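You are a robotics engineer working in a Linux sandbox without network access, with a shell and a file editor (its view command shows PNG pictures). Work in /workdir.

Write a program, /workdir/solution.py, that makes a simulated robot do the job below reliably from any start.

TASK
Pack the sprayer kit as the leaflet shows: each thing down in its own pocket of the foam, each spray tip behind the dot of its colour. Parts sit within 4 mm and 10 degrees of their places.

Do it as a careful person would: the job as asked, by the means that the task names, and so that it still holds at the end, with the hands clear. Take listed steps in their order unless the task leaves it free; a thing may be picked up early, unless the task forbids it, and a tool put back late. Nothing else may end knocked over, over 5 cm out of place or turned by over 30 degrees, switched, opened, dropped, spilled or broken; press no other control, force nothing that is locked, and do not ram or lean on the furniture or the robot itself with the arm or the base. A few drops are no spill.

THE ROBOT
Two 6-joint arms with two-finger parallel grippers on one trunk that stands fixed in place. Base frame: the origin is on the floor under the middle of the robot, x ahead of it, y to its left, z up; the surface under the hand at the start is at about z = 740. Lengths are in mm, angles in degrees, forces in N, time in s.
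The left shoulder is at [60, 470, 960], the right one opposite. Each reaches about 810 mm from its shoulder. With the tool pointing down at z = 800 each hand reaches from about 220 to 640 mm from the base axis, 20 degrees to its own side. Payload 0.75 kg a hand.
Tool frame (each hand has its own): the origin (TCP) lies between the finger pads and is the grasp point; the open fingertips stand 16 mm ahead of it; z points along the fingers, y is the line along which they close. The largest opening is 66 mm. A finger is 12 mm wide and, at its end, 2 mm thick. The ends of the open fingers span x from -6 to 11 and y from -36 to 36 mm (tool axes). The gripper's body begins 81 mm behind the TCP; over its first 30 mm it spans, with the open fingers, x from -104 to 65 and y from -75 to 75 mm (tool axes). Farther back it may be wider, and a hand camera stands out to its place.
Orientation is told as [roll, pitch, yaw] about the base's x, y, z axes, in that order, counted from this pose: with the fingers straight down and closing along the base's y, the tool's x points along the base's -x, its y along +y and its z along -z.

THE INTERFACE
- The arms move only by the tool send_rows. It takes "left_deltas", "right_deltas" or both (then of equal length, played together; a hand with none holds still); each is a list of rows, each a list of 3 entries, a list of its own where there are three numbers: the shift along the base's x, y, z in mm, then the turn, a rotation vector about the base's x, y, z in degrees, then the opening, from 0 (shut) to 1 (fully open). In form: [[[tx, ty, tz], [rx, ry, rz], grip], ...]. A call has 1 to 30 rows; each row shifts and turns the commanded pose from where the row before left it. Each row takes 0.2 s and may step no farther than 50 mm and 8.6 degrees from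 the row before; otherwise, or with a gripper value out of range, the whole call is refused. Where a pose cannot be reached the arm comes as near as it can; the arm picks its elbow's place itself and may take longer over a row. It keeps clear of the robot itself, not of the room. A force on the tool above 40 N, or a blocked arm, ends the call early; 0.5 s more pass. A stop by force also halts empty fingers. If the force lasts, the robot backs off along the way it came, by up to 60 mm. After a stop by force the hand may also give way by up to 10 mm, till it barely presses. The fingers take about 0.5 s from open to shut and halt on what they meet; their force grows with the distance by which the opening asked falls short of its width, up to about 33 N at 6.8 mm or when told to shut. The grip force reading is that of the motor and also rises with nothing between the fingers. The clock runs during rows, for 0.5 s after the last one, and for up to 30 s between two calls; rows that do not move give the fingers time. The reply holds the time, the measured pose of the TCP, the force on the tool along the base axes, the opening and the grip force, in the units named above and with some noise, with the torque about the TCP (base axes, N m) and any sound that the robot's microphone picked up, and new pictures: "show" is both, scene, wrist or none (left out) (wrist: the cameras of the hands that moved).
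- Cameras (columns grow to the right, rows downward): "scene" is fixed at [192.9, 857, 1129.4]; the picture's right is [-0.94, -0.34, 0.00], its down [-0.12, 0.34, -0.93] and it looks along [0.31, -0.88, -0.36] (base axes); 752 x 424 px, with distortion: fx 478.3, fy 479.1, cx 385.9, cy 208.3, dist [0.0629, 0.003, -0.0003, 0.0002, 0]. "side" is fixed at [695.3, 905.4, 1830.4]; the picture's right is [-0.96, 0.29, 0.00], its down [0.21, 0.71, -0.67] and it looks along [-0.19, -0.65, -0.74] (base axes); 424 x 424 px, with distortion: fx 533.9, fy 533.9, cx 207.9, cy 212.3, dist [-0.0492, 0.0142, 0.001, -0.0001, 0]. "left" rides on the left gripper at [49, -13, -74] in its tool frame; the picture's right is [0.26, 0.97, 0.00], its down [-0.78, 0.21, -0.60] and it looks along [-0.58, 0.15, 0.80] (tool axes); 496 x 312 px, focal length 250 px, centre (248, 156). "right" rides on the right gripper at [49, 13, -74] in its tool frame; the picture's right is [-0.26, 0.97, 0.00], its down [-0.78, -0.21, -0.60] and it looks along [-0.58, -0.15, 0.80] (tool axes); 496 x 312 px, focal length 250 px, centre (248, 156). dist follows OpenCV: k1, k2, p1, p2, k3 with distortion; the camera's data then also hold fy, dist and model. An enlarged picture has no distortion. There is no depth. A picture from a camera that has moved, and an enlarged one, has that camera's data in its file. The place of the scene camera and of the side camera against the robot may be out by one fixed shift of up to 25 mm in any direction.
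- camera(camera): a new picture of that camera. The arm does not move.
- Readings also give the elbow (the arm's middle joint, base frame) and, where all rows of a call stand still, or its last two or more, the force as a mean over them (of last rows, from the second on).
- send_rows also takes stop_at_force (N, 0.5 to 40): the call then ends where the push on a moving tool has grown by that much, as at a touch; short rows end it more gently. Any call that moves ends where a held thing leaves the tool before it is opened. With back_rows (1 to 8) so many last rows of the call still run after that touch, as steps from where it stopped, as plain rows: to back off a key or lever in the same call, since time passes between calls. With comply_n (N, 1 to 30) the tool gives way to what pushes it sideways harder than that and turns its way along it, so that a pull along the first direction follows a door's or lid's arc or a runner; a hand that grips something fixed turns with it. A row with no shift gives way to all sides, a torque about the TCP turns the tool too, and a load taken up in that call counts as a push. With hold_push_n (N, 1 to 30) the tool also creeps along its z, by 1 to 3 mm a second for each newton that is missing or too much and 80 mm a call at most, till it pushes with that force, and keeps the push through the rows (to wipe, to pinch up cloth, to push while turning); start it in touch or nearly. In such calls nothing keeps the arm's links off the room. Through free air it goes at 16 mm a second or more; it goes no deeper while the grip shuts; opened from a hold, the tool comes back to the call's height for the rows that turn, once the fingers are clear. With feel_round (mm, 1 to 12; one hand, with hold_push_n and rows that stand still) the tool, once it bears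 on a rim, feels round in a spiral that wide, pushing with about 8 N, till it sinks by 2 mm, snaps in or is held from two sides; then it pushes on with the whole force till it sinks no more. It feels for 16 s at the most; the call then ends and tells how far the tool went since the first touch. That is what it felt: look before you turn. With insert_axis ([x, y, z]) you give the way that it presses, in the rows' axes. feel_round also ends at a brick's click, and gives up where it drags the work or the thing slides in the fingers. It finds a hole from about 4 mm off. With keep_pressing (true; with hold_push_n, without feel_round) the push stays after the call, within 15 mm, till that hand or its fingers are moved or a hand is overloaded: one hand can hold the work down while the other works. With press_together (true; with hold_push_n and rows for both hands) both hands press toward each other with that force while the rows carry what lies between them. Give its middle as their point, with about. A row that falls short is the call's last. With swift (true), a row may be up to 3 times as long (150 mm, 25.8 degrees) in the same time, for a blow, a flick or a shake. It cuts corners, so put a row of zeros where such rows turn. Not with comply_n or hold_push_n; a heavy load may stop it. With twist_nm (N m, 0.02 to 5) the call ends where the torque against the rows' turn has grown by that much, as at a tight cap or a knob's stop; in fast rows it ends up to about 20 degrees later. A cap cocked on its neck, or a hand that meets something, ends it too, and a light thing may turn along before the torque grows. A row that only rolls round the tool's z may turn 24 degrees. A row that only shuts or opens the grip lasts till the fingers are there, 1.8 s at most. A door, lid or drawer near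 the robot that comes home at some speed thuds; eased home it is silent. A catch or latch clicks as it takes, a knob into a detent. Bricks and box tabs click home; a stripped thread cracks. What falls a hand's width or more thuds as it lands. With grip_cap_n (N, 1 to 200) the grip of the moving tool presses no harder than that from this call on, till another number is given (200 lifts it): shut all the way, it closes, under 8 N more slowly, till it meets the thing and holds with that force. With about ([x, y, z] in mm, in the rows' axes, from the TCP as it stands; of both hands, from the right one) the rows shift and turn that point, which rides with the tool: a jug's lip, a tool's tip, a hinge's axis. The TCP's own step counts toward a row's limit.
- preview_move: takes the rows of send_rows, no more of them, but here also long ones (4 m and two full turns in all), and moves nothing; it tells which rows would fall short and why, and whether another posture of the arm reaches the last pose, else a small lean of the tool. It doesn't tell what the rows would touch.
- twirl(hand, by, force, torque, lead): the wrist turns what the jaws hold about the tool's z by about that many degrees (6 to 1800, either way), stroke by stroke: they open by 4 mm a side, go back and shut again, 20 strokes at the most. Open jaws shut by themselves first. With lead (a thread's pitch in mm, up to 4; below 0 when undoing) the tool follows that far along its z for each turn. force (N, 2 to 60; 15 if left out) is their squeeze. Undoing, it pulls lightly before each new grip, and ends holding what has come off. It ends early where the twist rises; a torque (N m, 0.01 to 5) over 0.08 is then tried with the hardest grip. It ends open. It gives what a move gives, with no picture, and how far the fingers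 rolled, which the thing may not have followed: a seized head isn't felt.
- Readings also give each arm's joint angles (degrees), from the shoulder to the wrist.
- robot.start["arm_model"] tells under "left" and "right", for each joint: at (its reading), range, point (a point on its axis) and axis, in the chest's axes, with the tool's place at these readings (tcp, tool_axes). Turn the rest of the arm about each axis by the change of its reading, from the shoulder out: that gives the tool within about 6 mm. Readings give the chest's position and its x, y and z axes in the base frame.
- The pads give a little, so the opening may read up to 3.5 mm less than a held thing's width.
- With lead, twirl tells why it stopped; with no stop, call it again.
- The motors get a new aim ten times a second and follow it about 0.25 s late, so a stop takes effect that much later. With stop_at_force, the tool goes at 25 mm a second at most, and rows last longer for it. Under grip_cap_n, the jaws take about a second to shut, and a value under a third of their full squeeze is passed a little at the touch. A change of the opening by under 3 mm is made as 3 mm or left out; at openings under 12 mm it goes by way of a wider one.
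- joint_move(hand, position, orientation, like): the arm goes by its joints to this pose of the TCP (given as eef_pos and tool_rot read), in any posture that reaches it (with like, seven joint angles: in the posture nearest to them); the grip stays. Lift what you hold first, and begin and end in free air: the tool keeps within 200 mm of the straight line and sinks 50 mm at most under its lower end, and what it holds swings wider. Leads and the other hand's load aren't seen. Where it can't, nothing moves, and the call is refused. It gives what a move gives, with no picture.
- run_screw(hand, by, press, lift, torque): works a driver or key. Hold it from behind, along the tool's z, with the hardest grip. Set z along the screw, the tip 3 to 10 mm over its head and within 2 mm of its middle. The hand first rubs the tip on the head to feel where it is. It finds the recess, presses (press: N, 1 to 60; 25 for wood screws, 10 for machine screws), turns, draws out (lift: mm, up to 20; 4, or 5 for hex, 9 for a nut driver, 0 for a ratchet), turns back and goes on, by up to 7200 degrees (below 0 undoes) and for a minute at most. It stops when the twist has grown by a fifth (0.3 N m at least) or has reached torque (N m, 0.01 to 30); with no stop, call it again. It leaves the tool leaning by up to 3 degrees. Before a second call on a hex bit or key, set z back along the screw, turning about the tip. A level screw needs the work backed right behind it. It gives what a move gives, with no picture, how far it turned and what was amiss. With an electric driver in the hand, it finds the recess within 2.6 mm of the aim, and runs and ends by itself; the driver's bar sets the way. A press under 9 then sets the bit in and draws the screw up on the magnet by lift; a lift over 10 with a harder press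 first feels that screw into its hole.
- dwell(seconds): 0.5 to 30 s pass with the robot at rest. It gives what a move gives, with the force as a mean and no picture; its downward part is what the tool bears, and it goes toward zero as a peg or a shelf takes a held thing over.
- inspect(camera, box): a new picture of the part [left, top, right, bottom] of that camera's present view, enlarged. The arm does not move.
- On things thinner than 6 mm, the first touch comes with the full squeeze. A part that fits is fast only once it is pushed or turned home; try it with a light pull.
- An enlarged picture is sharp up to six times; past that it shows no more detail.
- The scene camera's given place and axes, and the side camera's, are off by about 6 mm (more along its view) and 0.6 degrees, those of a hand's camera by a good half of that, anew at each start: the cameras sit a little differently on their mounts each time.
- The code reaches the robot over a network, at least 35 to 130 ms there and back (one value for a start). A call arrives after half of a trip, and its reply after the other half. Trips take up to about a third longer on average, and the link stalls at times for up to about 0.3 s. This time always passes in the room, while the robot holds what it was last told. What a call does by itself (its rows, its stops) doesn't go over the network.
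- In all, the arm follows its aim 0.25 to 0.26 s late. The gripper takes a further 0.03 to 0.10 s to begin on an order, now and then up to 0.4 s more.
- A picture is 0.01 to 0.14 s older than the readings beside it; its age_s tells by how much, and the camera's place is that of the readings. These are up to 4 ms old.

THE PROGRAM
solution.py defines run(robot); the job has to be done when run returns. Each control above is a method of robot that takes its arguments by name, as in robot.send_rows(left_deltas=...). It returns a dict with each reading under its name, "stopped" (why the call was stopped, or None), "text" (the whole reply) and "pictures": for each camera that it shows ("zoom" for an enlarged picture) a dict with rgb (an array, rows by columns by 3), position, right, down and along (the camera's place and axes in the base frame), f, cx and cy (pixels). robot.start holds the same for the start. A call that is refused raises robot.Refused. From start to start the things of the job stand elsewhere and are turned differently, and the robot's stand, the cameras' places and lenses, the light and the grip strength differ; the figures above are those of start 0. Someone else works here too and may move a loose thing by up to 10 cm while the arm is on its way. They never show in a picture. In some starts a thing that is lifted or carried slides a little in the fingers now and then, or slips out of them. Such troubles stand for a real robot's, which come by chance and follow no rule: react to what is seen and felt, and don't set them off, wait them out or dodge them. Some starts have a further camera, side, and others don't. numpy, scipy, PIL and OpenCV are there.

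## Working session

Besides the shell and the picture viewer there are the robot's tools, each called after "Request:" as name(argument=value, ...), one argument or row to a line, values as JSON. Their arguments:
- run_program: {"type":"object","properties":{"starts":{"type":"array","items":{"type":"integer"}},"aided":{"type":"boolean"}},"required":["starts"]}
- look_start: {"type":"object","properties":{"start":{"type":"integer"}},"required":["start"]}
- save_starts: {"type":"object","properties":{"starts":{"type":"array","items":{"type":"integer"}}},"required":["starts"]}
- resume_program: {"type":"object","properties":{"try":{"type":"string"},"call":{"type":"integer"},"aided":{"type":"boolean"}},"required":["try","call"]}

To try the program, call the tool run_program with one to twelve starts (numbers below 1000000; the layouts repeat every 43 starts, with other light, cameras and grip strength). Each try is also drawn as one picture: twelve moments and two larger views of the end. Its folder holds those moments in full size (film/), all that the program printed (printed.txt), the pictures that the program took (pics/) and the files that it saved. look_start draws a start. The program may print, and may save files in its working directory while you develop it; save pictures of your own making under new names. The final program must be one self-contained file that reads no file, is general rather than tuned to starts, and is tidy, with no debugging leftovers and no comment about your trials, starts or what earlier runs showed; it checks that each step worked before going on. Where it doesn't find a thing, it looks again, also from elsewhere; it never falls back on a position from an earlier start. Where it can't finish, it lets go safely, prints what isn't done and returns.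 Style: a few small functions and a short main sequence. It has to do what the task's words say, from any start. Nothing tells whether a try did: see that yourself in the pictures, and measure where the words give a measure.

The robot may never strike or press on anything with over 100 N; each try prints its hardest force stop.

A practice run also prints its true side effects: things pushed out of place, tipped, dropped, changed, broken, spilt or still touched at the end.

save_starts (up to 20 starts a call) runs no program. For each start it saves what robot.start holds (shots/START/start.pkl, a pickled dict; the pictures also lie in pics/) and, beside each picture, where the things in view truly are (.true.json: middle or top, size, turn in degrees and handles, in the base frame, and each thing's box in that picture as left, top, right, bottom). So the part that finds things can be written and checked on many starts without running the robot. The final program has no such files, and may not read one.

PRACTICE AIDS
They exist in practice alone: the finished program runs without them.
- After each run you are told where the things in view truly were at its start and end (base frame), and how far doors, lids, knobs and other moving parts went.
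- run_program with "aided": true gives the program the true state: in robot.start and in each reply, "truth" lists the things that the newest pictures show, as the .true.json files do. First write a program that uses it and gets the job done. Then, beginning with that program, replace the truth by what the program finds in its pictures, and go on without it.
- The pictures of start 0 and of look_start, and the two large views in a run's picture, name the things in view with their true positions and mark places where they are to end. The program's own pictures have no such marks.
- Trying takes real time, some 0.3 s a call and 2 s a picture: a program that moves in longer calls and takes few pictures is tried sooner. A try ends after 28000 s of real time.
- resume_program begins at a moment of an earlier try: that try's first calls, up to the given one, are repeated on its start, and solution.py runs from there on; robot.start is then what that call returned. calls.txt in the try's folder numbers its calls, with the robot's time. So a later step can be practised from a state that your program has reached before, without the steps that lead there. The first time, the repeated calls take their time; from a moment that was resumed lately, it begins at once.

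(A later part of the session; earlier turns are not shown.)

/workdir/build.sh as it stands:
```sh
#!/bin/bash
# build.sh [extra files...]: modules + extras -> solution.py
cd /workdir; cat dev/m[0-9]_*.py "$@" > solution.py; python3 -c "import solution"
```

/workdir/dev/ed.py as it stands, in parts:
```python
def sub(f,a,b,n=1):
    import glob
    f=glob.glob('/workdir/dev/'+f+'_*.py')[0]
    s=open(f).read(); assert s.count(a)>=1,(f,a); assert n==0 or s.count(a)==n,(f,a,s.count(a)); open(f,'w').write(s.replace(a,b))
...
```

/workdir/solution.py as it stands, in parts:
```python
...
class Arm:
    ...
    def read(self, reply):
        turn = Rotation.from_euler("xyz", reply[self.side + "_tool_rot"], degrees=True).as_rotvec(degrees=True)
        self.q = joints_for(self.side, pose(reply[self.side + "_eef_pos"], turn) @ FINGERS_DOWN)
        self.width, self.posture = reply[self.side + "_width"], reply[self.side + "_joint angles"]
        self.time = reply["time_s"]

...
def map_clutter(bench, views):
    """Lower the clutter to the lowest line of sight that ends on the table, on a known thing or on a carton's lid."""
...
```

```bash
cd /workdir && cat dev/m6_bench.py dev/m7_find.py
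```

```text
# ---------------------------------------------------------------- looking over the table

class Bench:
    """The arms and all that is known about the things on the table.

    clutter is the height of whatever has no model: walls, the leaflet, cartons. It starts out cautious."""

    def __init__(self, robot):
        self.robot, self.arms = robot, [Arm(robot, side) for side in SHOULDER]
        self.box, self.board, self.parts = kit_box(), board(), []
        near = (abs(table_cells(10)) <= [740, 560]).all(2)
        self.clutter, self.bare = np.where(near, TABLE + 280, WALL), np.zeros_like(near)
        self.dice, self.box_lost, self.box_home = np.random.default_rng(0), False, None

    def bodies(self, *but):
        """The (pose, solid) pairs of everything that lies somewhere known."""
        return [(thing.pose, solid) for thing in [self.box, self.board] + self.parts
                if thing.pose is not None and thing not in but for solid in thing.solids]

    def terrain(self, *but):
        return Terrain(self.clutter, self.bodies(*but))

    def level_at(self, point):
        """The height of what a part lies on here."""
        for thing, top in ((self.board, 8), (self.box, FOAM)):
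            if thing.pose is not None and (abs(carry(inv(thing.pose), [point])[0]) < thing.points.max(0))[:2].all():
                return TABLE + top
        return TABLE

    def on_table(self, points):
        cells = ((points[:, :2] - CORNER) / 10).round().clip(0, np.array(self.bare.shape) - 1)
        return self.bare[tuple(cells.astype(int).T)].all()

    def over_box(self, point):
        return self.level_at(point) == TABLE + FOAM

    def may_hold(self, thing, flat):
        """The cells in which a thing can lie: flat on the table, or else in the box or where it was lost."""
        cells = np.pad(table_cells(10), ((0, 0), (0, 0), (0, 1)))
        inside = (abs(carry(inv(self.box.pose), cells)) < self.box.points.max(0))[..., :2].all(2)
        if not flat:
            return inside | (norm((cells - thing.last_place)[..., :2], axis=2) < 130)
        near_table = cv2.dilate(self.bare.astype(np.uint8), np.ones((7, 7))) > 0
        in_reach = np.min([norm((cells - shoulder)[..., :2], axis=2) for shoulder in SHOULDER.values()], 0) < 720
        low = cv2.erode(self.clutter, np.ones((7, 7))) < TABLE + 80
        return ~inside & near_table & in_reach & low

    def contents(self):
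        return [part for part in self.parts if part.pose is not None and self.over_box(part.place)]

    def move_box(self, to):
        """Note that the box, and what lies in it, has moved over the table to this pose."""
        to = raised(levelled(to), TABLE - to[2, 3])
        for part in self.contents():
            part.pose = to @ inv(self.box.pose) @ part.pose
        self.box.pose = to


def snap(arm):
    return View(arm, arm.robot.camera(camera=arm.side)["pictures"][arm.side])


def park_pose(arm):
    return pose((280, 0.9 * SHOULDER[arm.side][1], 1090)) @ FINGERS_DOWN


def take_turn(bench, arm):
    """Get the other arm out of this one's way."""
    for other in bench.arms:
        if other is not arm and norm((other.tool - park_pose(other))[:3, 3]) > 80:
            travel(other, park_pose(other), bench.terrain())


def glance(arm, tool, terrain):
    """A picture from this pose, or from as far as the arm gets toward it."""
    try:
        travel(arm, tool, terrain)
    except Trouble as trouble:
        print(trouble)
    return snap(arm)


def look_around(bench, arm, target, distance, count):
    """Pictures of a place: the first from as nearly above as is convenient, the others from other sides."""
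    take_turn(bench, arm)
    terrain = bench.terrain()
    tools, costs = viewpoints(arm, target, distance, terrain)
    eyes, apart, views = (tools @ arm.lens)[:, :3, 3], np.full(len(tools), distance), []
    for _ in range(count):
        best = (costs + 0.03 * np.nan_to_num(abs(arm.joints(tools) - arm.q).max(1)) - 25 * apart / distance).argmin()
        apart = np.minimum(apart, norm(eyes - eyes[best], axis=1))
        views.append(glance(arm, tools[best], terrain))
    return views


def look_with_either(bench, target, distance, count):
    """The same, by the arm that has the wider choice of places to look from, counting in the way there."""
    def effort(arm):
        costs = viewpoints(arm, target, distance, bench.terrain())[1]
        return np.minimum(costs, 30).mean() + norm(arm.tool[:3, 3] - target) / 80

    return look_around(bench, min(bench.arms, key=effort), target, distance, count)


def survey(bench, distance):
    """Overlapping pictures of all that the arms can reach."""
    route = [(x, y) for x, ys in ((250, (590, 420, 250, 80)), (620, (80, 250, 420, 590)), (440, (590, 420, 250, 60)))
             for y in ys]
    return [look_around(bench, arm, (x, y * np.sign(SHOULDER[arm.side][1]), TABLE), distance, 1)[0]
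            for arm in bench.arms for x, y in route]


def map_clutter(bench, views):
    """Lower the clutter to the lowest line of sight that ends on the table, on a known thing or on a carton's lid."""
    heights, free = TABLE + np.arange(5, 300, 10), False
    for view in views:
        ground = view.painted("table") | view.covered(bench.bodies(), 9)
        ground, lids = (cv2.morphologyEx((mask & view.unblocked()).astype(np.uint8), cv2.MORPH_OPEN, np.ones((5, 5)))
                        for mask in (ground, ground | view.painted("blue")))
        free = free | np.dstack([view.overhead(lids if z > CARTON_TOP else ground, 10, z) > 0.9 for z in heights])
    top = np.where(free.any(2), heights[free.argmax(2)], WALL)
    before_table = ~np.maximum.accumulate(bench.bare, 0) & bench.bare.any(0)
    top = cv2.dilate(np.where((top < TABLE + 80) | before_table, TABLE, top), np.ones((3, 3)))
    bench.clutter = np.minimum(bench.clutter, top)


def map_table(bench, views):
    """Mark the cells that lie safely on the table's top."""
    green = sum(view.overhead(view.painted("table"), 10, TABLE) for view in views) > 1.8
    _, labels, sizes, _ = cv2.connectedComponentsWithStats(cv2.erode(green.astype(np.uint8), np.ones((3, 3))))
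    large = np.isin(labels, np.nonzero(sizes[:, cv2.CC_STAT_AREA] > 40)[0]) & (labels > 0)
    outline = cv2.convexHull(cv2.findNonZero(large.astype(np.uint8)))
    bench.bare = cv2.fillConvexPoly(np.zeros(green.shape, np.uint8), outline, 1) > 0


def footprint(points, size, n, grow=0.0):
    """The outline of these points from above, filled in on a grid of 2 n + 1 cells."""
    mask = np.zeros((2 * n + 1, 2 * n + 1), np.float32)
    grown = (points[:, None, 1::-1] + ring(grow, 0, n=8)[:, :2]).reshape(-1, 2)
    cv2.fillConvexPoly(mask, cv2.convexHull(((grown / size + n) * 16).astype(np.int32)), 1, shift=4)
    return mask


def shade(colour, height):
    """What a colour is told by at this height: of a grey thing, only the lit side stands out from the foam."""
    return "pale" if colour == "grey" and height > TABLE + 30 else colour


def scan(thing, views, known, where, level=TABLE):
    """The poses, in these cells and on this level, at which the thing's colours stand out most: three for each rest."""
    size = max(2.5, thing.radius / 20)
    cells, n = table_cells(size), int((thing.radius + 12) / size) + 4
    solids, clear = [solid for solid in thing.solids if solid.colour != "light"], [view.unblocked(known) for view in views]

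    @functools.cache
    def evidence(colour, height):
        colour = shade(colour, level + height)
        sums = sum(view.overhead(np.dstack([view.painted(colour) & ok, ok]), size, level + height)
                   for view, ok in zip(views, clear))
        return sums[..., 0] / (sums[..., 1] + 0.3)

    def score(lie):
        shapes = [carry(lie, solid.points) for solid in solids]
        inner, outer = (np.max([footprint(p, size, n, grow) for p in shapes], 0) for grow in (5, 5 + 3 * size))
        around, insides = (outer - inner) / (outer - inner).sum(), {}
        for solid, points in zip(solids, shapes):
            key = solid.colour, round(float(points[:, 2].mean()) / 8) * 8
            insides[key] = np.maximum(insides.get(key, 0), footprint(points, size, n))
        return np.mean([cv2.filter2D(evidence(*key), -1, inside / inside.sum() - around)
                        for key, inside in insides.items()], 0)

    for rest in thing.rests:
        lies = [spin(yaw) @ rest for yaw in np.arange(0, 360, 90 * size / thing.radius)]
        scores = np.array([score(lie) for lie in lies])
        best = scores.max(0) + cv2.resize(2.0 * where, cells.shape[1::-1])
        for _ in range(3):
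            at = np.unravel_index(best.argmax(), best.shape)
            yield pose((*cells[at], level)) @ lies[scores[:, at[0], at[1]].argmax()]
            best[norm(cells - cells[at], axis=2) < 0.7 * thing.radius] = -1


# ---------------------------------------------------------------- the box, and calibration on it

def calibrate(bench, sightings):
    """Find the arms' errors and the box's pose that explain all (view, fit) pairs."""
    spread = np.r_[([4] * 6 + [4, 4, 8] + [0.5] * 3 + [2.5] * 3 + [0.5] * 2) * 2, 100, 100, 20]
    floor = np.diag(np.square([0.25] * 3 + [0.08] * 3))
    weights = [inv(np.linalg.cholesky(fit.doubt[:6, :6] + floor)) for _, fit in sightings]
    start = bench.box.pose

    def misfit(x):
        for arm, errors in zip(bench.arms, x[:-3].reshape(2, -1)):
            arm.set_errors(errors)
        bench.box.pose = start @ pose((x[-3], x[-2], 0), (0, 0, x[-1]))
        errors = np.array([inv(bench.box.pose) @ view.camera @ fit.from_camera for view, fit in sightings])
        errors = np.c_[errors[:, :3, 3], turn_of(errors)]
        return np.array([w @ error for w, error in zip(weights, errors)])

    x, trust = np.zeros(len(spread)), np.ones((len(sightings), 1))
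    for _ in range(4):
        x = least_squares(lambda x: np.r_[(misfit(x) * trust).ravel(), x / spread], x, x_scale=spread, max_nfev=4).x
        trust = 1 / np.hypot(1, norm(misfit(x), axis=1, keepdims=True) / 5)
    return misfit(x)


def sight_box(bench, view, guess):
    """A good fit of the box around a guess that may be some centimetres out, or None."""
    inside = [(guess @ inv(bench.box.pose) @ part.pose, solid) for part in bench.contents() for solid in part.solids]
    for start in sorted(grid(*[range(-30, 31, 15)] * 2, *[[0]] * 4).reshape(-1, 6), key=norm):
        fit = Fit(bench.box, guess, [view], (30, 30, 30, 5, 5, 6), (12, 8, 5, 3, 2), inside, guess, start)
        if fit.quality > 0.8 and fit.count > 150:
            fit.from_camera = inv(view.camera) @ fit.pose
            return fit
    return None


def by_sight(thing, at, views, others=()):
    """The views in the order of how well they would show the thing at this pose."""
    return sorted(views, key=lambda view: -len(visible_edges(thing, at, view, others)[0])
                  / norm((view.camera - at)[:3, 3]))


def find_box(bench, views):
    """Give the box the pose that these views show; tells whether they do."""
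    last_known = [] if bench.box.pose is None else [bench.box.pose]
    for rough in itertools.chain(last_known, scan(bench.box, views, ROBOT, bench.clutter < WALL)):
        for guess, view in itertools.product((rough, rough @ spin(180)), by_sight(bench.box, rough, views)[:4]):
            fit = sight_box(bench, view, guess)
            if fit:
                bench.move_box(fit.pose)
                return True
    return False


def add_sightings(bench, views, sightings):
    for view in views:
        fit = sight_box(bench, view, bench.box.pose)
        if fit:
            sightings.append((view, fit))
            calibrate(bench, sightings)


def study_box(bench, arm):
    """Pictures of the box from postures that differ as much as they can."""
    take_turn(bench, arm)
    terrain = bench.terrain()
    options = [viewpoints(arm, carry(bench.box.pose, [(x, 0, FOAM)])[0], distance, terrain)
               for x in (-70, 0, 70) for distance in (190, 270)]
    tools, costs = map(np.concatenate, zip(*options))
    joints = arm.joints(tools[costs < costs.min() + 14])
    apart = np.full(len(joints), 1e3)
    for _ in range(8):
        q = joints[apart.argmax()]
        apart = np.minimum(apart, norm((joints - q) * [2, 1.5, 1, 1, 1, 0.5], axis=1))
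        yield glance(arm, arm.tool_at(q), terrain)


def box_as_seen(bench, view):
    """The box's pose as the arm that took this picture has it in this posture. Follows the box when it slides."""
    load = view.arm.load
    others = bench.bodies(bench.box) + [(view.tool @ load.held, solid) for solid in (load.solids if load else ())]
    frame = pose(view.tool[:3, 3], turn_of(bench.box.pose))
    fit = Fit(bench.box, bench.box.pose, [view], (3, 3, 0.2, 0.2, 0.2, 0.7), (6, 4, 2, 1), others, frame)
    say("  box  q %.2f n %d" % (fit.quality, fit.count), fit.change)  # DEV
    note("box", fit.pose, bench.box.pose, [p.pose for p in bench.parts], load and (load.name, load.held))  # DEV
    if fit.quality > 0.65 and fit.count > 30 and abs(fit.change[2]) < 1.5:
        bench.move_box(fit.pose)
        return fit.pose
    if fit.quality < 0.5 and fit.seen > 100:
        bench.box_lost = True
        raise Trouble("the box is not where it was")
    return bench.box.pose

# ---------------------------------------------------------------- finding the parts

DBG = []  # DEV
def overlap(thing, at, views, others):
    """How well the thing's outline and the patches of its colours cover each other, from 0 to 1."""
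    both, either, height = 0, 0, carry(at, [thing.middle])[0, 2]
    for view in views:
        painted = {colour: view.painted(shade(colour, height)) for colour in {solid.colour for solid in thing.solids}}
        shapes = {colour: view.covered([(at, solid) for solid in thing.solids if solid.colour == colour], 1)
                  for colour in painted}
        inside, clear = np.any([*shapes.values()], 0), view.unblocked(others)
        near = cv2.distanceTransform((~inside).astype(np.uint8), cv2.DIST_L2, 3) < 0.4 * np.sqrt(inside.sum())
        both += (np.any([shapes[colour] & painted[colour] for colour in painted], 0) & clear).sum()
        either += ((inside | near & painted[thing.colour]) & clear).sum()
    return both / max(either, 30)


def possible(bench, thing, at):
    """Whether there is room for the thing at this pose."""
    hard = [(place, solid) for place, solid in bench.bodies(thing, bench.board) if solid.colour != "foam"]
    return intrusion(carry(at, thing.skin), hard) < 5 and carry(at, thing.points)[:, 2].min() > TABLE - 8


def candidates(bench, thing, views, level):
    """Where the thing may lie, as (merit, pose) pairs: flat on the table, or anyhow at about this level."""
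    others, colours = bench.bodies(thing), ("light", "white" if thing.colour == "grey" else thing.colour)
    known = ROBOT + [body for body in bench.bodies(thing, bench.board) if level == TABLE or body[1].colour in colours]
    for rough in scan(thing, views, known, bench.may_hold(thing, level == TABLE), level):
        middle, slack = carry(rough, [thing.middle])[0], max(6, thing.radius / 8)
        trust = (1 - tilt(rough) / 600) * 0.6 ** sum(norm((middle - mirage)[:2]) < 12 for mirage in thing.mirages)
        nearest = by_sight(thing, rough, views, others)[:4]
        for guess in rough, about(middle, (0, 0, 180)) @ rough:
            if level == TABLE:
                guess = raised(guess, bench.level_at(middle) - TABLE)
                fit = Fit(thing, guess, nearest, (10, 10, 0.1, 0.1, 0.1, 10), (10, 6, 4, 2, 1), others)
            else:
                fit = best_fit(thing, guess, nearest, (slack, slack, 10, 12, 12, 10), others)
            DBG.append((fit.quality, fit.count, overlap(thing, fit.pose, nearest, known), possible(bench, thing, fit.pose)))  # DEV
            proof = 1 if level == TABLE else possible(bench, thing, fit.pose) * min(fit.count / 200, 1)
            yield fit.quality ** 2 * overlap(thing, fit.pose, nearest, known) * trust * proof, fit.pose


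def find(bench, thing, views, levels=(TABLE,)):
    """Give the thing the best pose that these views offer; tells whether that is good enough."""
    found = [pair for level in levels for pair in candidates(bench, thing, views, level)]
    merit, best = max(found + [(0, None)], key=lambda pair: pair[0])
    say("  find", thing.name, "%.2f" % merit, None if best is None else (carry(best, [thing.middle])[0], round(tilt(best))), np.sort([m for m, _ in found])[::-1][:6].round(2).tolist())  # DEV
    note("find", thing.name, best, len(views), [p.pose for p in bench.parts], bench.box.pose, getattr(thing, "last_place", None), (bench.parts + [thing]).index(thing))  # DEV
    thing.pose = best if merit > 0.22 else None
    return thing.pose is not None


def search(bench, place, shows):
    """Look around a place, then all over the table, till the views pass this test; tells whether they did."""
    place = np.append(place[:2], TABLE + 20)
    return shows(look_with_either(bench, place, 320, 4)) or shows(survey(bench, 380))


def locate(bench, part):
    """Look for a lost part, on the table and in the box."""
    part.doubtful = True
    if not search(bench, part.last_place, lambda views: find(bench, part, views, (TABLE, TABLE + 32, TABLE + 58))):
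        part.mirages.clear()
        raise Trouble(f"the {part.name} is not to be seen")


def read_dots(bench, views):
    """The tips' colours in the order of the dots, from left to right."""
    def share(colour, x):
        dot = [(bench.box.pose, Solid(None, np.vstack([ring(3, z, x, DOTS_Y) for z in (FOAM, FOAM + 0.1)])))]
        return sum((view.painted(colour) & view.covered(dot, 1) & view.unblocked()).sum() for view in views)

    shares = {(colour, x): share(colour, x) for colour in TIP_COLOURS for x in TIPS_X}
    return max(itertools.permutations(TIP_COLOURS), key=lambda order: sum(map(shares.get, zip(order, TIPS_X))))


def lookalikes(bench, part, at):
    """The turns in which the part may just as well lie: down in a pocket, only those that are no wider."""
    sunk = bench.over_box(at[:3, 3]) and carry(at, part.points)[:, 2].min() < TABLE + FOAM - 4
    widest = np.ptp(part.points, axis=0) + (3 if sunk else np.inf)
    return [turn for turn in part.lookalikes if (np.ptp(carry(turn, part.points), axis=0) < widest).all()]


def refit(bench, part, views):
    """The best fit near the part's pose, or that of a lookalike if the views clearly speak for it."""
    others = bench.bodies(part)
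    fit = best_fit(part, part.pose, views, (3, 3, 5, 8, 8, 3), others)
    rivals = [fit] + [Fit(part, fit.pose @ turn, views, (3, 3, 3, 5, 5, 3), (4, 2, 1, 1), others)
                      for turn in lookalikes(bench, part, fit.pose)]
    merits = [rival.count * rival.quality * (0.1 + overlap(part, rival.pose, views, others)) for rival in rivals]
    if part.lookalikes: say("  rivals", np.round(merits))  # DEV
    return fit if merits[0] > 0.85 * max(merits) else rivals[np.argmax(merits)]


def check(bench, part):
    """Measure from several sides how a part lies; in the box, look again before believing that it lies wrong."""
    from_box, boxed = inv(bench.box.pose) @ part.pose, bench.over_box(part.place)
    for distance, count in ((148, 3), (180, 5)):
        part.pose = bench.box.pose @ from_box
        views = look_with_either(bench, part.place, distance + part.radius, count)
        for view, box in [(view, box_as_seen(bench, view)) for view in views if boxed]:
            view.offset = bench.box.pose @ inv(box)
        fit = refit(bench, part, views)
        say("  check", part.name, "q %.2f n %d" % (fit.quality, fit.count), fit.change)  # DEV
        note("check", part.name, part.pose, fit.pose, [view.offset for view in views], [p.pose for p in bench.parts], bench.box.pose)  # DEV
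        part.pose = fit.pose
        if fit.quality > 0.6 and (seated(bench, part) or not boxed):
            break
    if fit.quality < 0.55 or boxed and not possible(bench, part, part.pose):
        part.mirages.append(part.place)
        part.lose("does not lie as expected")
    part.doubtful, part.checked = False, True
    map_clutter(bench, views)


def seated(bench, part):
    """Whether the part lies in its pocket, with room to spare on what the job allows."""
    if part.pose is None:
        return False
    errors = inv(bench.box.pose @ part.seat) @ part.pose @ part.twins
    error = errors[norm(turn_of(errors), axis=1).argmin()]
    shift, rise = carry(error, [part.middle])[0] - part.middle, (carry(error, part.points) - part.points)[:, 2].max()
    return bool(norm(shift) < 3.3 and rise < 4 and norm(turn_of(error)) < 12)
```

```bash
cd /workdir && cat dev/m8_plan.py
```

```text
# ---------------------------------------------------------------- planning a carry

LIFT = 85.0
GRASP_ROOM, RELEASE_ROOM = 12.0, 6.0
DETOUR, HOPELESS = 40.0, 300.0


class Holds:
    """What it costs to hold a thing at a pose, by arm, grip and twin."""

    def __init__(self, arms, thing, at, grips=None):
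        self.arms, self.grips, self.poses = arms, grips or thing.grips, at @ thing.twins
        self.tools = self.poses @ np.array([grip.tool for grip in self.grips])[:, None]
        lean, skew = tilt(self.tools @ FINGERS_DOWN), self.tools[..., 2, 1]
        unease = (lean / 28) ** 2 + 1000 * (lean > 62) + 100 * skew ** 2 + [[grip.cost / 2] for grip in self.grips]
        self.costs = np.array([arm.strain(self.tools) + arm.strain(raised(self.tools, LIFT)) / 2 + unease
                               for arm in arms])

    def among(self, terrain, room, height=0.0):
        """Add the cost of coming near other things with the fingers this much wider than the thing."""
        i, j = np.nonzero(self.costs.min(0) < HOPELESS)
        widths = np.array([grip.width for grip in self.grips])
        self.costs[:, i, j] += terrain.cost(raised(self.tools[i, j], height), widths[i] + room)
        return self

    def to(self, other):
        """The cost of a carry from here to there, by arm and grip."""
        return self.costs.min(2) + other.costs.min(2)


def holds_at_seat(bench, arms, part, grips=None):
    """The more steeply the camera looks down on a part, the more exactly it can be set in."""
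    holds = Holds(arms, part, bench.box.pose @ part.seat, grips).among(bench.terrain(part), RELEASE_ROOM, 5)
    for arm, costs in zip(arms, holds.costs):
        costs += (np.degrees(np.arccos(holds.tools[..., 2, :3] @ unit(arm.lens[:3, 3]))) / 12) ** 2
    return holds


class Carry:
    """The best arm and grip between two Holds; start is the first pose, turned to suit the grip."""

    def __init__(self, first, last):
        costs = first.to(last)
        a, g = np.unravel_index(costs.argmin(), costs.shape)
        self.arm, self.grip, self.cost = first.arms[a], first.grips[g], costs[a, g]
        self.start = first.poses[first.costs[a, g].argmin()]


def firm_ground(bench, terrain):
    """Which of the terrain's cells can bear a part: bare table, foam, and the flat tops of packed bottles."""
    top = terrain.layers[..., 0]
    firm = cv2.resize(bench.bare.astype(np.uint8), top.shape[::-1], interpolation=cv2.INTER_NEAREST) & (top <= TABLE)
    patches = [(bench.box, rectangle(-172, 172, -127, 127, 0), 1)] + [(bench.box, pocket, 0) for pocket in pockets()]
    patches += [(part, rectangle(-17, 17, -44, 26, 0), 1) for part in bench.parts
                if part.name == "bottle" and seated(bench, part)]
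    for thing, outline, value in patches:
        cv2.fillPoly(firm, [terrain.index(carry(thing.pose, outline))[:, ::-1].astype(np.int32)], value)
    return firm > 0


def resting_places(bench, part, terrain):
    """Random poses in which the part would rest safely, clear of all else; most of them within reach of both arms."""
    firm = firm_ground(bench, terrain)
    cells = table_cells(terrain.CELL)[firm]
    farthest = np.max([norm(cells - shoulder[:2], axis=1) for shoulder in SHOULDER.values()], 0)
    chance = np.where(farthest < 730, 1, 0.03)
    for x, y in bench.dice.choice(cells, 6000, p=chance / chance.sum()):
        rest = part.rests[bench.dice.integers(len(part.rests)) * bench.dice.integers(2)]
        at = pose((x, y, 0)) @ spin(bench.dice.uniform(0, 360)) @ rest
        under = carry(at, part.skin)
        cell = tuple(terrain.index(under).T)
        level = terrain.layers[cell][:, 0].max()
        borne = under[firm[cell] & (terrain.layers[cell][:, 0] > level - 1), :2].astype(np.float32)
        if len(borne) > 5 and bench.on_table(under) and terrain.layers[cell][:, 1].max() < level + 1:
            margin = cv2.pointPolygonTest(cv2.convexHull(borne), carry(at, [part.middle])[0, :2], True)
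            if margin > 0.3 * np.ptp(part.points, axis=0).min():
                yield raised(at, level)


def hazard(part, stop):
    """A cost for leaving a part other than upright on the table, or close to the robot."""
    nearest, _, lowest = carry(stop, part.points).min(0)
    return tilt(stop) / 3 + (lowest - TABLE) / 2.5 + max(DECK[0] + 90 - nearest, 0) / 2


def route(bench, part, bound=np.inf, make_way_for=None):
    """The next carry of this part: to its seat or, if that is awkward, to a stop from which it is easier.

    Gives the cost of the whole way, the carry, and the stop or None. Stops that cost over bound are not sought."""
    terrain = bench.terrain(part)
    here = Holds(bench.arms, part, part.pose).among(terrain, GRASP_ROOM)
    seat = holds_at_seat(bench, bench.arms, part)
    way, choice = Carry(here, seat), None
    best = way.cost if way.cost < HOPELESS and not make_way_for else np.inf

    def by_way_of(stop):
        return here.to(stop).min() + min(stop.to(seat).min(), HOPELESS) + DETOUR + hazard(part, stop.poses[0])

    if make_way_for or DETOUR + here.costs.min() + seat.costs.min() < min(best, bound, 2 * HOPELESS):
        places = (at for at in resting_places(bench, part, terrain) if not near(part, at, make_way_for, 100))
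        places = itertools.islice(places, 1200 // int(len(part.twins) ** 0.5))
        for stop in sorted((Holds(bench.arms, part, at) for at in places), key=by_way_of)[:150]:
            if by_way_of(stop) < best and by_way_of(stop.among(terrain, GRASP_ROOM)) < best:
                best, way, choice = by_way_of(stop), Carry(here, stop), stop.poses[0]
    return best, way, choice


def near(part, at, other, gap):
    return bool(other) and norm(carry(at, [part.middle])[0] - other.place) < part.radius + other.radius + gap


def in_the_way(bench, part):
    """The loose neighbour, if there is one, that makes this part so hard to grip that it is worth setting aside."""
    seat = holds_at_seat(bench, bench.arms, part)

    def effort(other):
        here = Holds(bench.arms, part, part.pose).among(bench.terrain(part, other), GRASP_ROOM)
        cost = min(here.to(seat).min(), here.costs.min() + 2 * DETOUR + min(seat.costs.min(), HOPELESS))
        if other:
            cost += DETOUR + Holds(bench.arms, other, other.pose).among(bench.terrain(other), GRASP_ROOM).costs.min()
        return cost

    loose = [other for other in bench.parts if other is not part and other.pose is not None
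             and near(other, other.pose, part, 60) and not seated(bench, other)]
    return min([None] + loose, key=effort)


def destination(bench, arm, regrip=False):
    """Where the load is to go: as planned, unless it has shifted too much for that or has to be gripped anew."""
    part, terrain = arm.load, bench.terrain()
    grips = [Grip(inv(part.held), part.width)]

    def holds_at(stop):
        if stop is None:
            return holds_at_seat(bench, [arm], part, grips)
        return Holds([arm], part, stop, grips).among(terrain, RELEASE_ROOM)

    if regrip or holds_at(part.stop).costs.min() >= HOPELESS:
        part.stop = min(itertools.islice(resting_places(bench, part, terrain), 300), default=part.stop,
                        key=lambda stop: holds_at(stop).costs.min() + hazard(part, stop))
    holds = holds_at(part.stop)
    return holds.poses[holds.costs.argmin()]


def room_for_box(bench, shift, terrain):
    """Whether the box can slide this far and stay on the table without touching anything."""
    swept = np.vstack([carry(pose(share * shift) @ bench.box.pose, bench.box.skin) for share in (0.25, 0.5, 0.75, 1)])
    swept = swept[(abs(carry(inv(bench.box.pose), swept)) > bench.box.points.max(0) + 1)[:, :2].any(1)]
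    footing = carry(pose(shift) @ bench.box.pose, rectangle(-100, 100, -80, 80, 0))
    return terrain.depth(swept)[1] < 1 and bench.on_table(footing)


def helpful_shift(bench, part, best):
    """How far to slide the box, if that makes this part's way cheaper than best."""
    home, terrain, choice = bench.box.pose, bench.terrain(bench.box, *bench.contents()), np.zeros(3)
    for shift in np.vstack([ring(length, 0, n=12) for length in (40, 80, 120, 160)]):
        effort = 1.5 * DETOUR + 0.3 * norm(shift)
        if effort < best and room_for_box(bench, shift, terrain):
            bench.move_box(pose(shift) @ home)
            cost = effort + route(bench, part, best - effort)[0]
            bench.move_box(home)
            if cost < best:
                best, choice = cost, shift
    return choice
```

```bash
cd /workdir && cat dev/m9_work.py; cat dev/log.py; cat dev/st.sh; cat dev/ed.py
```

```text
# ---------------------------------------------------------------- picking and putting

def reach(arm, tool, tolerance=1.5):
    """Go to a nearby pose, and again if the arm comes to rest off it."""
    for allowed in tolerance * np.array([1, 1.3, 1.6, 2]):
        arm.step(arm.joints(tool))
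        if norm((arm.tool - tool)[:3, 3]) < allowed and norm(turn_of(inv(arm.tool) @ tool)) < allowed / 2.5:
            return


def rise(arm, height):
    arm.step(arm.joints(raised(arm.tool, height)))


def lower(arm, tool):
    """Creep down to this pose, or till the hand sinks no further; tells how far short it ends.

    The first move takes up the joints' friction, so that a halt after it is a touch."""
    trace = "(%.1f %.1f %.1f)" % (*(tool - arm.tool)[:3, 3],)  # DEV
    rise(arm, -3)
    gaps = [arm.tool[2, 3] - tool[2, 3]]
    while gaps[-1] > 1 and 2 * len(gaps) < gaps[0] - gaps[-1] + 16 and (len(gaps) < 5 or gaps[-5] > gaps[-1] + 1):
        trace += "(%.1f %.1f %.1f)" % (*(tool - arm.tool)[:3, 3],)  # DEV
        arm.nudge([*(0.5 * (tool - arm.tool)[:2, 3]), -2])
        gaps.append(arm.tool[2, 3] - tool[2, 3])
    say("    ", trace, (tool - arm.tool)[:3, 3], turn_of(tool @ inv(arm.tool)))  # DEV
    return gaps[-1]


def lookout(arm, tool, height, terrain):
    """A pose at this height over a grasp, from which the camera has the grasp in the middle of its picture."""
    heading = unit(np.cross(tool[:3, 1], UP))
    shifts = grid(np.arange(-1.2, 1.3, 0.2) * height, (-30, -15, 0, 15, 30)).reshape(-1, 2)
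    tools = np.array([pose(height * UP + ahead * heading + aside * tool[:3, 1]) @ tool for ahead, aside in shifts])
    seen = carry(inv(tools @ arm.lens), [tool[:3, 3]])[:, 0]
    costs = pose_costs(arm, tools, terrain) + 100 * (unit(seen)[:, 1] + 0.1) ** 2 + abs(shifts[:, 1]) / 3
    return tools[costs.argmin()]


def look_closely(bench, arm, part):
    """Correct the part's pose from a picture taken near it."""
    fit = best_fit(part, part.pose, [snap(arm)], (6, 6, 0.8, 1, 1, 6), bench.bodies(part))
    say("  close q %.2f n %d" % (fit.quality, fit.count), fit.change)  # DEV
    note("close", part.name, part.pose, fit.pose)  # DEV
    if fit.quality < 0.5:
        part.lose("is not where it was")
    if fit.quality < 0.78 and not part.checked:
        part.lose("needs a second look")
    part.pose = fit.pose


def straddle(arm, tool, width, terrain):
    """Bring the fingers down on both sides of what they are to grip, as wide apart as there is room for."""
    openings = np.minimum(width + GRASP_ROOM + np.arange(0, 17, 4), OPEN)
    arm.opening = min(openings, key=lambda opening: terrain.cost(tool, opening) - opening / 10)
    upward = unit(UP - tool[2, 1] * tool[:3, 1])
    reach(arm, pose(35 * upward) @ tool, 3)
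    arm.step(arm.joints(pose(18 * upward) @ tool))
    reach(arm, tool)
    if norm((arm.tool - tool)[:3, 3]) > 5:
        arm.snags.append(arm.q)
        raise Trouble(f"something is in the way of the {arm.side} hand")


def pick(bench, part, way):
    arm, grip, terrain = way.arm, way.grip, bench.terrain()
    take_turn(bench, arm)
    part.pose, arm.opening = way.start, OPEN
    travel(arm, lookout(arm, part.pose @ grip.tool, LIFT, terrain), terrain)
    look_closely(bench, arm, part)
    reach(arm, lookout(arm, part.pose @ grip.tool, 45, terrain), 4)
    look_closely(bench, arm, part)
    part.doubtful = True
    straddle(arm, part.pose @ grip.tool, grip.width, bench.terrain(part))
    arm.set_opening(0, grip_cap_n=part.squeeze)
    view = snap(arm)
    fit = Fit(part, part.pose, [view], (0.3, 2, 0.1, 0.2, 0.2, 3), (3, 2, 1, 1), bench.bodies(part), levelled(view.tool))
    say("  grip %.1f/%.1f q %.2f n %d" % (arm.width, grip.width, fit.quality, fit.count), fit.change, (inv(part.pose @ grip.tool) @ arm.tool)[:3, 3])  # DEV
    note("grip", part.name, part.pose, fit.pose)  # DEV
    if not -4 < arm.width - grip.width < 2:
        part.lose("is not properly between the fingers")
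    arm.load, part.pose, part.held, part.width = part, None, inv(view.tool) @ fit.pose, grip.width
    rise(arm, LIFT)
    look_at_load(arm)


def look_at_load(arm):
    """Notice whether the part has shifted in the fingers, if the picture can tell; gives the picture."""
    view, part = snap(arm), arm.load
    same = Fit(part, view.tool @ part.held, [view], (0.1,) * 6, (1, 1))
    moved = best_fit(part, view.tool @ part.held, [view], (5, 0.5, 5, 1.5, 10, 1.5), frame=view.tool)
    telling = moved.seen > 0.7 * len(visible_edges(part, moved.pose, view, ())[0])
    say("  held q %.2f n %d | q %.2f n %d" % (same.quality, same.count, moved.quality, moved.count), moved.change, telling)  # DEV
    note("held", part.name, same.pose, moved.pose)  # DEV
    if telling and moved.quality > max(same.quality + 0.15, 0.6):
        part.held = inv(view.tool) @ moved.pose
    return view


def examine_load(bench, arm):
    """Look at the load in front of the table, where a dark part shows, too."""
    rise(arm, LIFT)
    aside = pose((420, 0.7 * SHOULDER[arm.side][1], TABLE + 180))
    tools = aside @ np.array(ANY_SPIN) @ pose(turn=turn_of(arm.tool))
    travel(arm, tools[arm.strain(tools).argmin()], bench.terrain())
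    look_at_load(arm)


def set_in(bench, arm, goal):
    """Lower the load into its pocket, trying along a spiral where it meets the foam; tells whether it went in."""
    part, terrain, in_box = arm.load, bench.terrain(), inv(bench.box.pose) @ goal
    spare = min(terrain.depth(carry(raised(goal @ inv(part.held), -1), finger_skin(part.width + RELEASE_ROOM)))[0], 5)

    def aim():
        view, n = look_at_load(arm), part.tries % 12
        beside = spin(137.5 * n)[:3, 0] * 0.8 * np.sqrt(n) + (0, part.lead, 0)
        return box_as_seen(bench, view) @ pose(beside) @ in_box @ inv(part.held)

    tool = aim()
    for _ in range(3):
        reach(arm, raised(tool, part.depth + 18))
        tool = aim()
        arm.step(arm.joints(raised(tool, part.depth + 10)))
        short = lower(arm, raised(tool, spare))
        part.tries += 1
        if short < max(1.5, part.leeway - spare) and tilt(look_at_load(arm).tool @ part.held @ inv(goal)) < 10:
            say("  tries", part.tries, "spare %.1f" % spare)  # DEV
            part.pose = bench.box.pose @ in_box
            return True
    say("  tries 99")  # DEV
    return False


def set_down(bench, arm, goal):
    """Lower the load onto its stop."""
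    part, view = arm.load, look_at_load(arm)
    seen = box_as_seen(bench, view) @ inv(bench.box.pose) @ goal if bench.over_box(goal[:3, 3]) else goal
    reach(arm, raised(seen @ inv(part.held), 12))
    lower(arm, raised(seen @ inv(part.held), -3))
    part.pose = goal


def let_go(arm):
    """Stop pressing, open the fingers a little, and lift them clear before opening them fully."""
    part, arm.load = arm.load, None
    arm.step(arm.q)
    arm.set_opening(part.width + RELEASE_ROOM)
    rise(arm, 30)
    arm.opening = OPEN
    rise(arm, LIFT - 30)


def put(bench, arm):
    """Put the load into its pocket or at its stop. What keeps missing is given a stop, to be gripped anew."""
    part, goal = arm.load, destination(bench, arm)
    take_turn(bench, arm)
    travel(arm, raised(goal @ inv(part.held), LIFT), bench.terrain())
    if part.stop is not None:
        set_down(bench, arm, goal)
    elif not set_in(bench, arm, goal):
        examine_load(bench, arm)
        destination(bench, arm, regrip=part.tries // 3 % 2 == 0)
        raise Trouble(f"the {part.name} does not go into its pocket")
    let_go(arm)


def drag_box(bench, shift):
    """Slide the box over the table, by the place on its wall that lies in line with its middle."""
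    box, terrain = bench.box, bench.terrain()
    here = Holds(bench.arms, box, box.pose).among(terrain, GRASP_ROOM)
    here.costs += (np.cross(here.tools[..., :3, 3] - box.place, unit(shift))[..., 2] / 8) ** 2
    way = Carry(here, Holds(bench.arms, box, pose(shift) @ box.pose))
    say("drag", shift, way.arm.side, "cost %.0f" % way.cost, way.grip.tool[:3, 3])  # DEV
    if way.cost >= HOPELESS:
        raise Trouble("there is no hold on the box")
    arm, steps = way.arm, int(norm(shift) / 20) + 1
    take_turn(bench, arm)
    arm.opening = way.grip.width + GRASP_ROOM
    travel(arm, raised(box.pose @ way.grip.tool, 60), terrain)
    tool = box_as_seen(bench, snap(arm)) @ way.grip.tool
    straddle(arm, tool, way.grip.width, terrain)
    arm.set_opening(0, grip_cap_n=15)
    bench.box_lost = True
    for step in range(steps):
        arm.step(arm.joints(pose(shift * (step + 1) / steps) @ tool))
        bench.move_box(pose(shift / steps) @ box.pose)
    arm.set_opening(way.grip.width + GRASP_ROOM)
    rise(arm, 60)
    arm.opening = OPEN


# ---------------------------------------------------------------- the job

PATIENCE = 6000.0  # seconds on the robot's clock


def back_off(bench):
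    """After a mishap: notice a lost load, free empty fingers, and lift the hands."""
    for arm in bench.arms:
        if arm.load and arm.width < arm.load.width - 5:
            arm.load.last_place, arm.load = arm.tool[:3, 3], None
        if not arm.load and arm.opening < OPEN:
            arm.set_opening(max(arm.opening, arm.width + RELEASE_ROOM))
        if arm.tool[2, 3] < TABLE + LIFT + 30:
            rise(arm, TABLE + LIFT + 40 - arm.tool[2, 3])
        arm.opening = arm.opening if arm.load else OPEN


def persist(bench, step, *about_what, mishaps=8, until=PATIENCE):
    """Repeat a step for as long as it says that there is more to do, backing off after each mishap."""
    shaken = False
    for _ in range(5 * mishaps):
        if not mishaps or max(arm.time for arm in bench.arms) > until:
            return
        try:
            if shaken:
                back_off(bench)
            shaken = False
            if not step(bench, *about_what):
                return
        except (Trouble, bench.robot.Refused, ValueError) as trouble:
            print(trouble)
            say("TROUBLE", trouble, _tb.format_exc() if isinstance(trouble, ValueError) else "")  # DEV
            shaken, mishaps = True, mishaps - 1


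def tidy_up(bench):
    """Find the box again if need be, or set down what a hand holds; tells whether there was such a thing to do."""
    holding = [arm for arm in bench.arms if arm.load]
    if bench.box_lost:
        if not search(bench, bench.box.place, functools.partial(find_box, bench)):
            raise Trouble("the box is not to be seen")
        bench.box_lost = False
    elif holding:
        put(bench, holding[0])
    else:
        return False
    return True


def pack(bench, part, make_way_for=None):
    """Take the next step toward having this part in its pocket, or out of another's way; tells whether it did."""
    if tidy_up(bench):
        return True
    if part.pose is None:
        locate(bench, part)
    elif part.doubtful:
        check(bench, part)
    elif seated(bench, part) or make_way_for and not near(part, part.pose, make_way_for, 60):
        return False
    else:
        advance(bench, part, make_way_for)
    return True


def advance(bench, part, make_way_for):
    """Pick the part up, unless it pays to slide the box or to set a neighbour aside first."""
    cost, way, part.stop = route(bench, part, make_way_for=make_way_for)
    say(part.name, way.arm.side, "cost %.0f total %.0f lean %.0f" % (way.cost, cost, tilt(way.start @ way.grip.tool @ FINGERS_DOWN)), "" if part.stop is None else ("stop", part.stop[:3, 3], round(tilt(part.stop))), make_way_for and make_way_for.name)  # DEV
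    neighbour = None if make_way_for else in_the_way(bench, part)
    shift = np.zeros(3) if make_way_for or neighbour else helpful_shift(bench, part, cost)
    if neighbour:
        persist(bench, pack, neighbour, part, mishaps=3)
        if in_the_way(bench, part) is neighbour:
            raise Trouble(f"the {neighbour.name} is still in the way of the {part.name}")
    elif shift.any():
        drag_box(bench, shift)
    elif way.cost < HOPELESS:
        pick(bench, part, way)
    else:
        part.doubtful = True
        raise Trouble(f"there is no hold on the {part.name}")


def return_box(bench):
    """Slide the box back to where it stood."""
    if tidy_up(bench):
        return True
    if norm(bench.box_home - bench.box.place) < 25:
        return False
    drag_box(bench, bench.box_home - bench.box.place)
    return True


def take_stock(bench):
    """Find the box, calibrate both arms on it, then find the parts."""
    for arm in bench.arms:
        arm.jump(arm.joints(park_pose(arm)))
    views, sightings = survey(bench, bench.dice.uniform(400, 430)), []
    if not find_box(bench, views):
        raise Trouble("the box is not to be seen")
    add_sightings(bench, by_sight(bench.box, bench.box.pose, views)[:8], sightings)
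    map_table(bench, views)
    map_clutter(bench, views)
    for arm in bench.arms[::-1]:
        add_sightings(bench, study_box(bench, arm), sightings)
    say(len(sightings), "rms", calibrate(bench, sightings).std().round(2), "box", bench.box.pose[:2, 3], turn_of(bench.box.pose)[2])  # DEV
    note("cal", [(a.offsets, a.lens, a.foot) for a in bench.arms], bench.box.pose)  # DEV
    if any(sum(view.arm is arm for view, _ in sightings) < 4 for arm in bench.arms):
        raise Trouble("the box was not seen well enough")
    tips = [tip(*pair) for pair in zip(read_dots(bench, [view for view, _ in sightings]), TIPS_X)]
    bench.parts = [sprayer(), bottle(-12), bottle(50), hank(), battery(), brush(), adaptor(), cup(), funnel(),
                   *tips[::-1], spare_filter(105), spare_filter(145)]
    map_table(bench, views)
    for thing in [bench.board] + sorted(bench.parts, key=lambda part: -part.radius):
        thing.doubtful = find(bench, thing, views) and tilt(thing.pose) > 20
    bench.box_home = bench.box.place
    map_clutter(bench, views)
    note("found", [t.pose for t in [bench.board] + bench.parts], bench.clutter, bench.bare)  # DEV


def clear_hands(bench):
    """Park both hands; what one still holds it first lowers onto whatever lies below."""
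    for arm in bench.arms:
        if arm.load:
            lower(arm, raised(arm.tool, TABLE - arm.tool[2, 3]))
            arm.load = None
            arm.set_opening(OPEN)
            rise(arm, LIFT)
        travel(arm, park_pose(arm), bench.terrain())


def report(bench):
    left = [part.name for part in bench.parts if part.doubtful or not seated(bench, part)]
    if not bench.parts:
        print("Not done: the box was not found, so nothing is packed.")
    elif left:
        print("Not done: not known to lie in its pocket:", ", ".join(left))
    elif norm(bench.box_home - bench.box.place) > 45:
        print("Not done: all is packed, but the box is not back in its place.")
    else:
        print("Done: each part was seen to lie in its pocket.")


def run(robot):
    bench = Bench(robot)
    persist(bench, take_stock, mishaps=3)
    for _ in range(2):
        for part in bench.parts:
            part.doubtful |= seated(bench, part)
            persist(bench, pack, part)
    if bench.parts:
        persist(bench, return_box, mishaps=3, until=1.2 * PATIENCE)
    persist(bench, clear_hands, mishaps=3, until=np.inf)
    report(bench)


# ---- development only
import pickle as _pk, time as _tm, traceback as _tb
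_L = []
def note(tag, *x): _L.append(("note", tag, x))
def say(*a):
    with open("say.txt", "a") as f: print(*a, file=f)
def _pack(r):
    r = dict(r)
    if r.get("pictures"): r["pictures"] = {k: {**p, "rgb": cv2.imencode(".png", p["rgb"])[1]} for k, p in r["pictures"].items()}
    return r
class _Log:
    def __init__(s, robot): s.r = robot; s.start = robot.start; s.Refused = robot.Refused; _L.append(("start", {}, _pack(robot.start)))
    def __getattr__(s, n):
        def f(**k):
            r = getattr(s.r, n)(**k); _L.append((n, k, _pack(r))); return r
        return f
_run = run
def run(robot):
    np.set_printoptions(precision=1, suppress=True, linewidth=170); t = _tm.process_time()
    try: _run(_Log(robot))
    except Exception: print(_tb.format_exc())
    finally:
        if type(robot).__name__ != "Replay": _pk.dump(_L, open("log.pkl", "wb"))
        print("cpu %.0f s, %d calls" % (_tm.process_time() - t, sum(l[0] != "note" for l in _L)))
#!/bin/bash
# st.sh run-prefix: unusual lines of say.txt
for d in /workdir/runs/$1*; do echo "== $(basename $d)"; grep -v '^     ' $d/say.txt | grep 'cost\|drag\|TROUBLE\|tries [2-9]\|tries 1[0-9]\|\(close\|check.*\|box \) q 0.[0-6][0-9] n [0-9]* \[\|Error' | grep -v 'cost 1\?[0-9] total \(1\?[0-9]\|[45][0-9]\) ' | cut -c1-120; done
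def sub(f,a,b,n=1):
    import glob
    f=glob.glob('/workdir/dev/'+f+'_*.py')[0]
    s=open(f).read(); assert s.count(a)>=1,(f,a); assert n==0 or s.count(a)==n,(f,a,s.count(a)); open(f,'w').write(s.replace(a,b))
def swap(f,a,b,new):
    import glob
    f=glob.glob('/workdir/dev/'+f+'_*.py')[0]
    s=open(f).read(); i=s.index(a); j=s.index(b,i+1) if b else len(s); open(f,'w').write(s[:i]+new+s[j:])
```

```bash
cd /workdir && python3 - <<'E'
exec(open('dev/ed.py').read())
sub('m7',"    part.doubtful, part.checked = False, True\n    map_clutter(bench, views)\n","    part.doubtful, part.checked = False, True\n")
sub('m9',"PATIENCE = 6000.0","PATIENCE = 9000.0")
E
./build.sh dev/log.py && mkdir -p old/v036 && cp dev/m*.py old/v036/ && grep -c drop solution.py
```

```text
3
```

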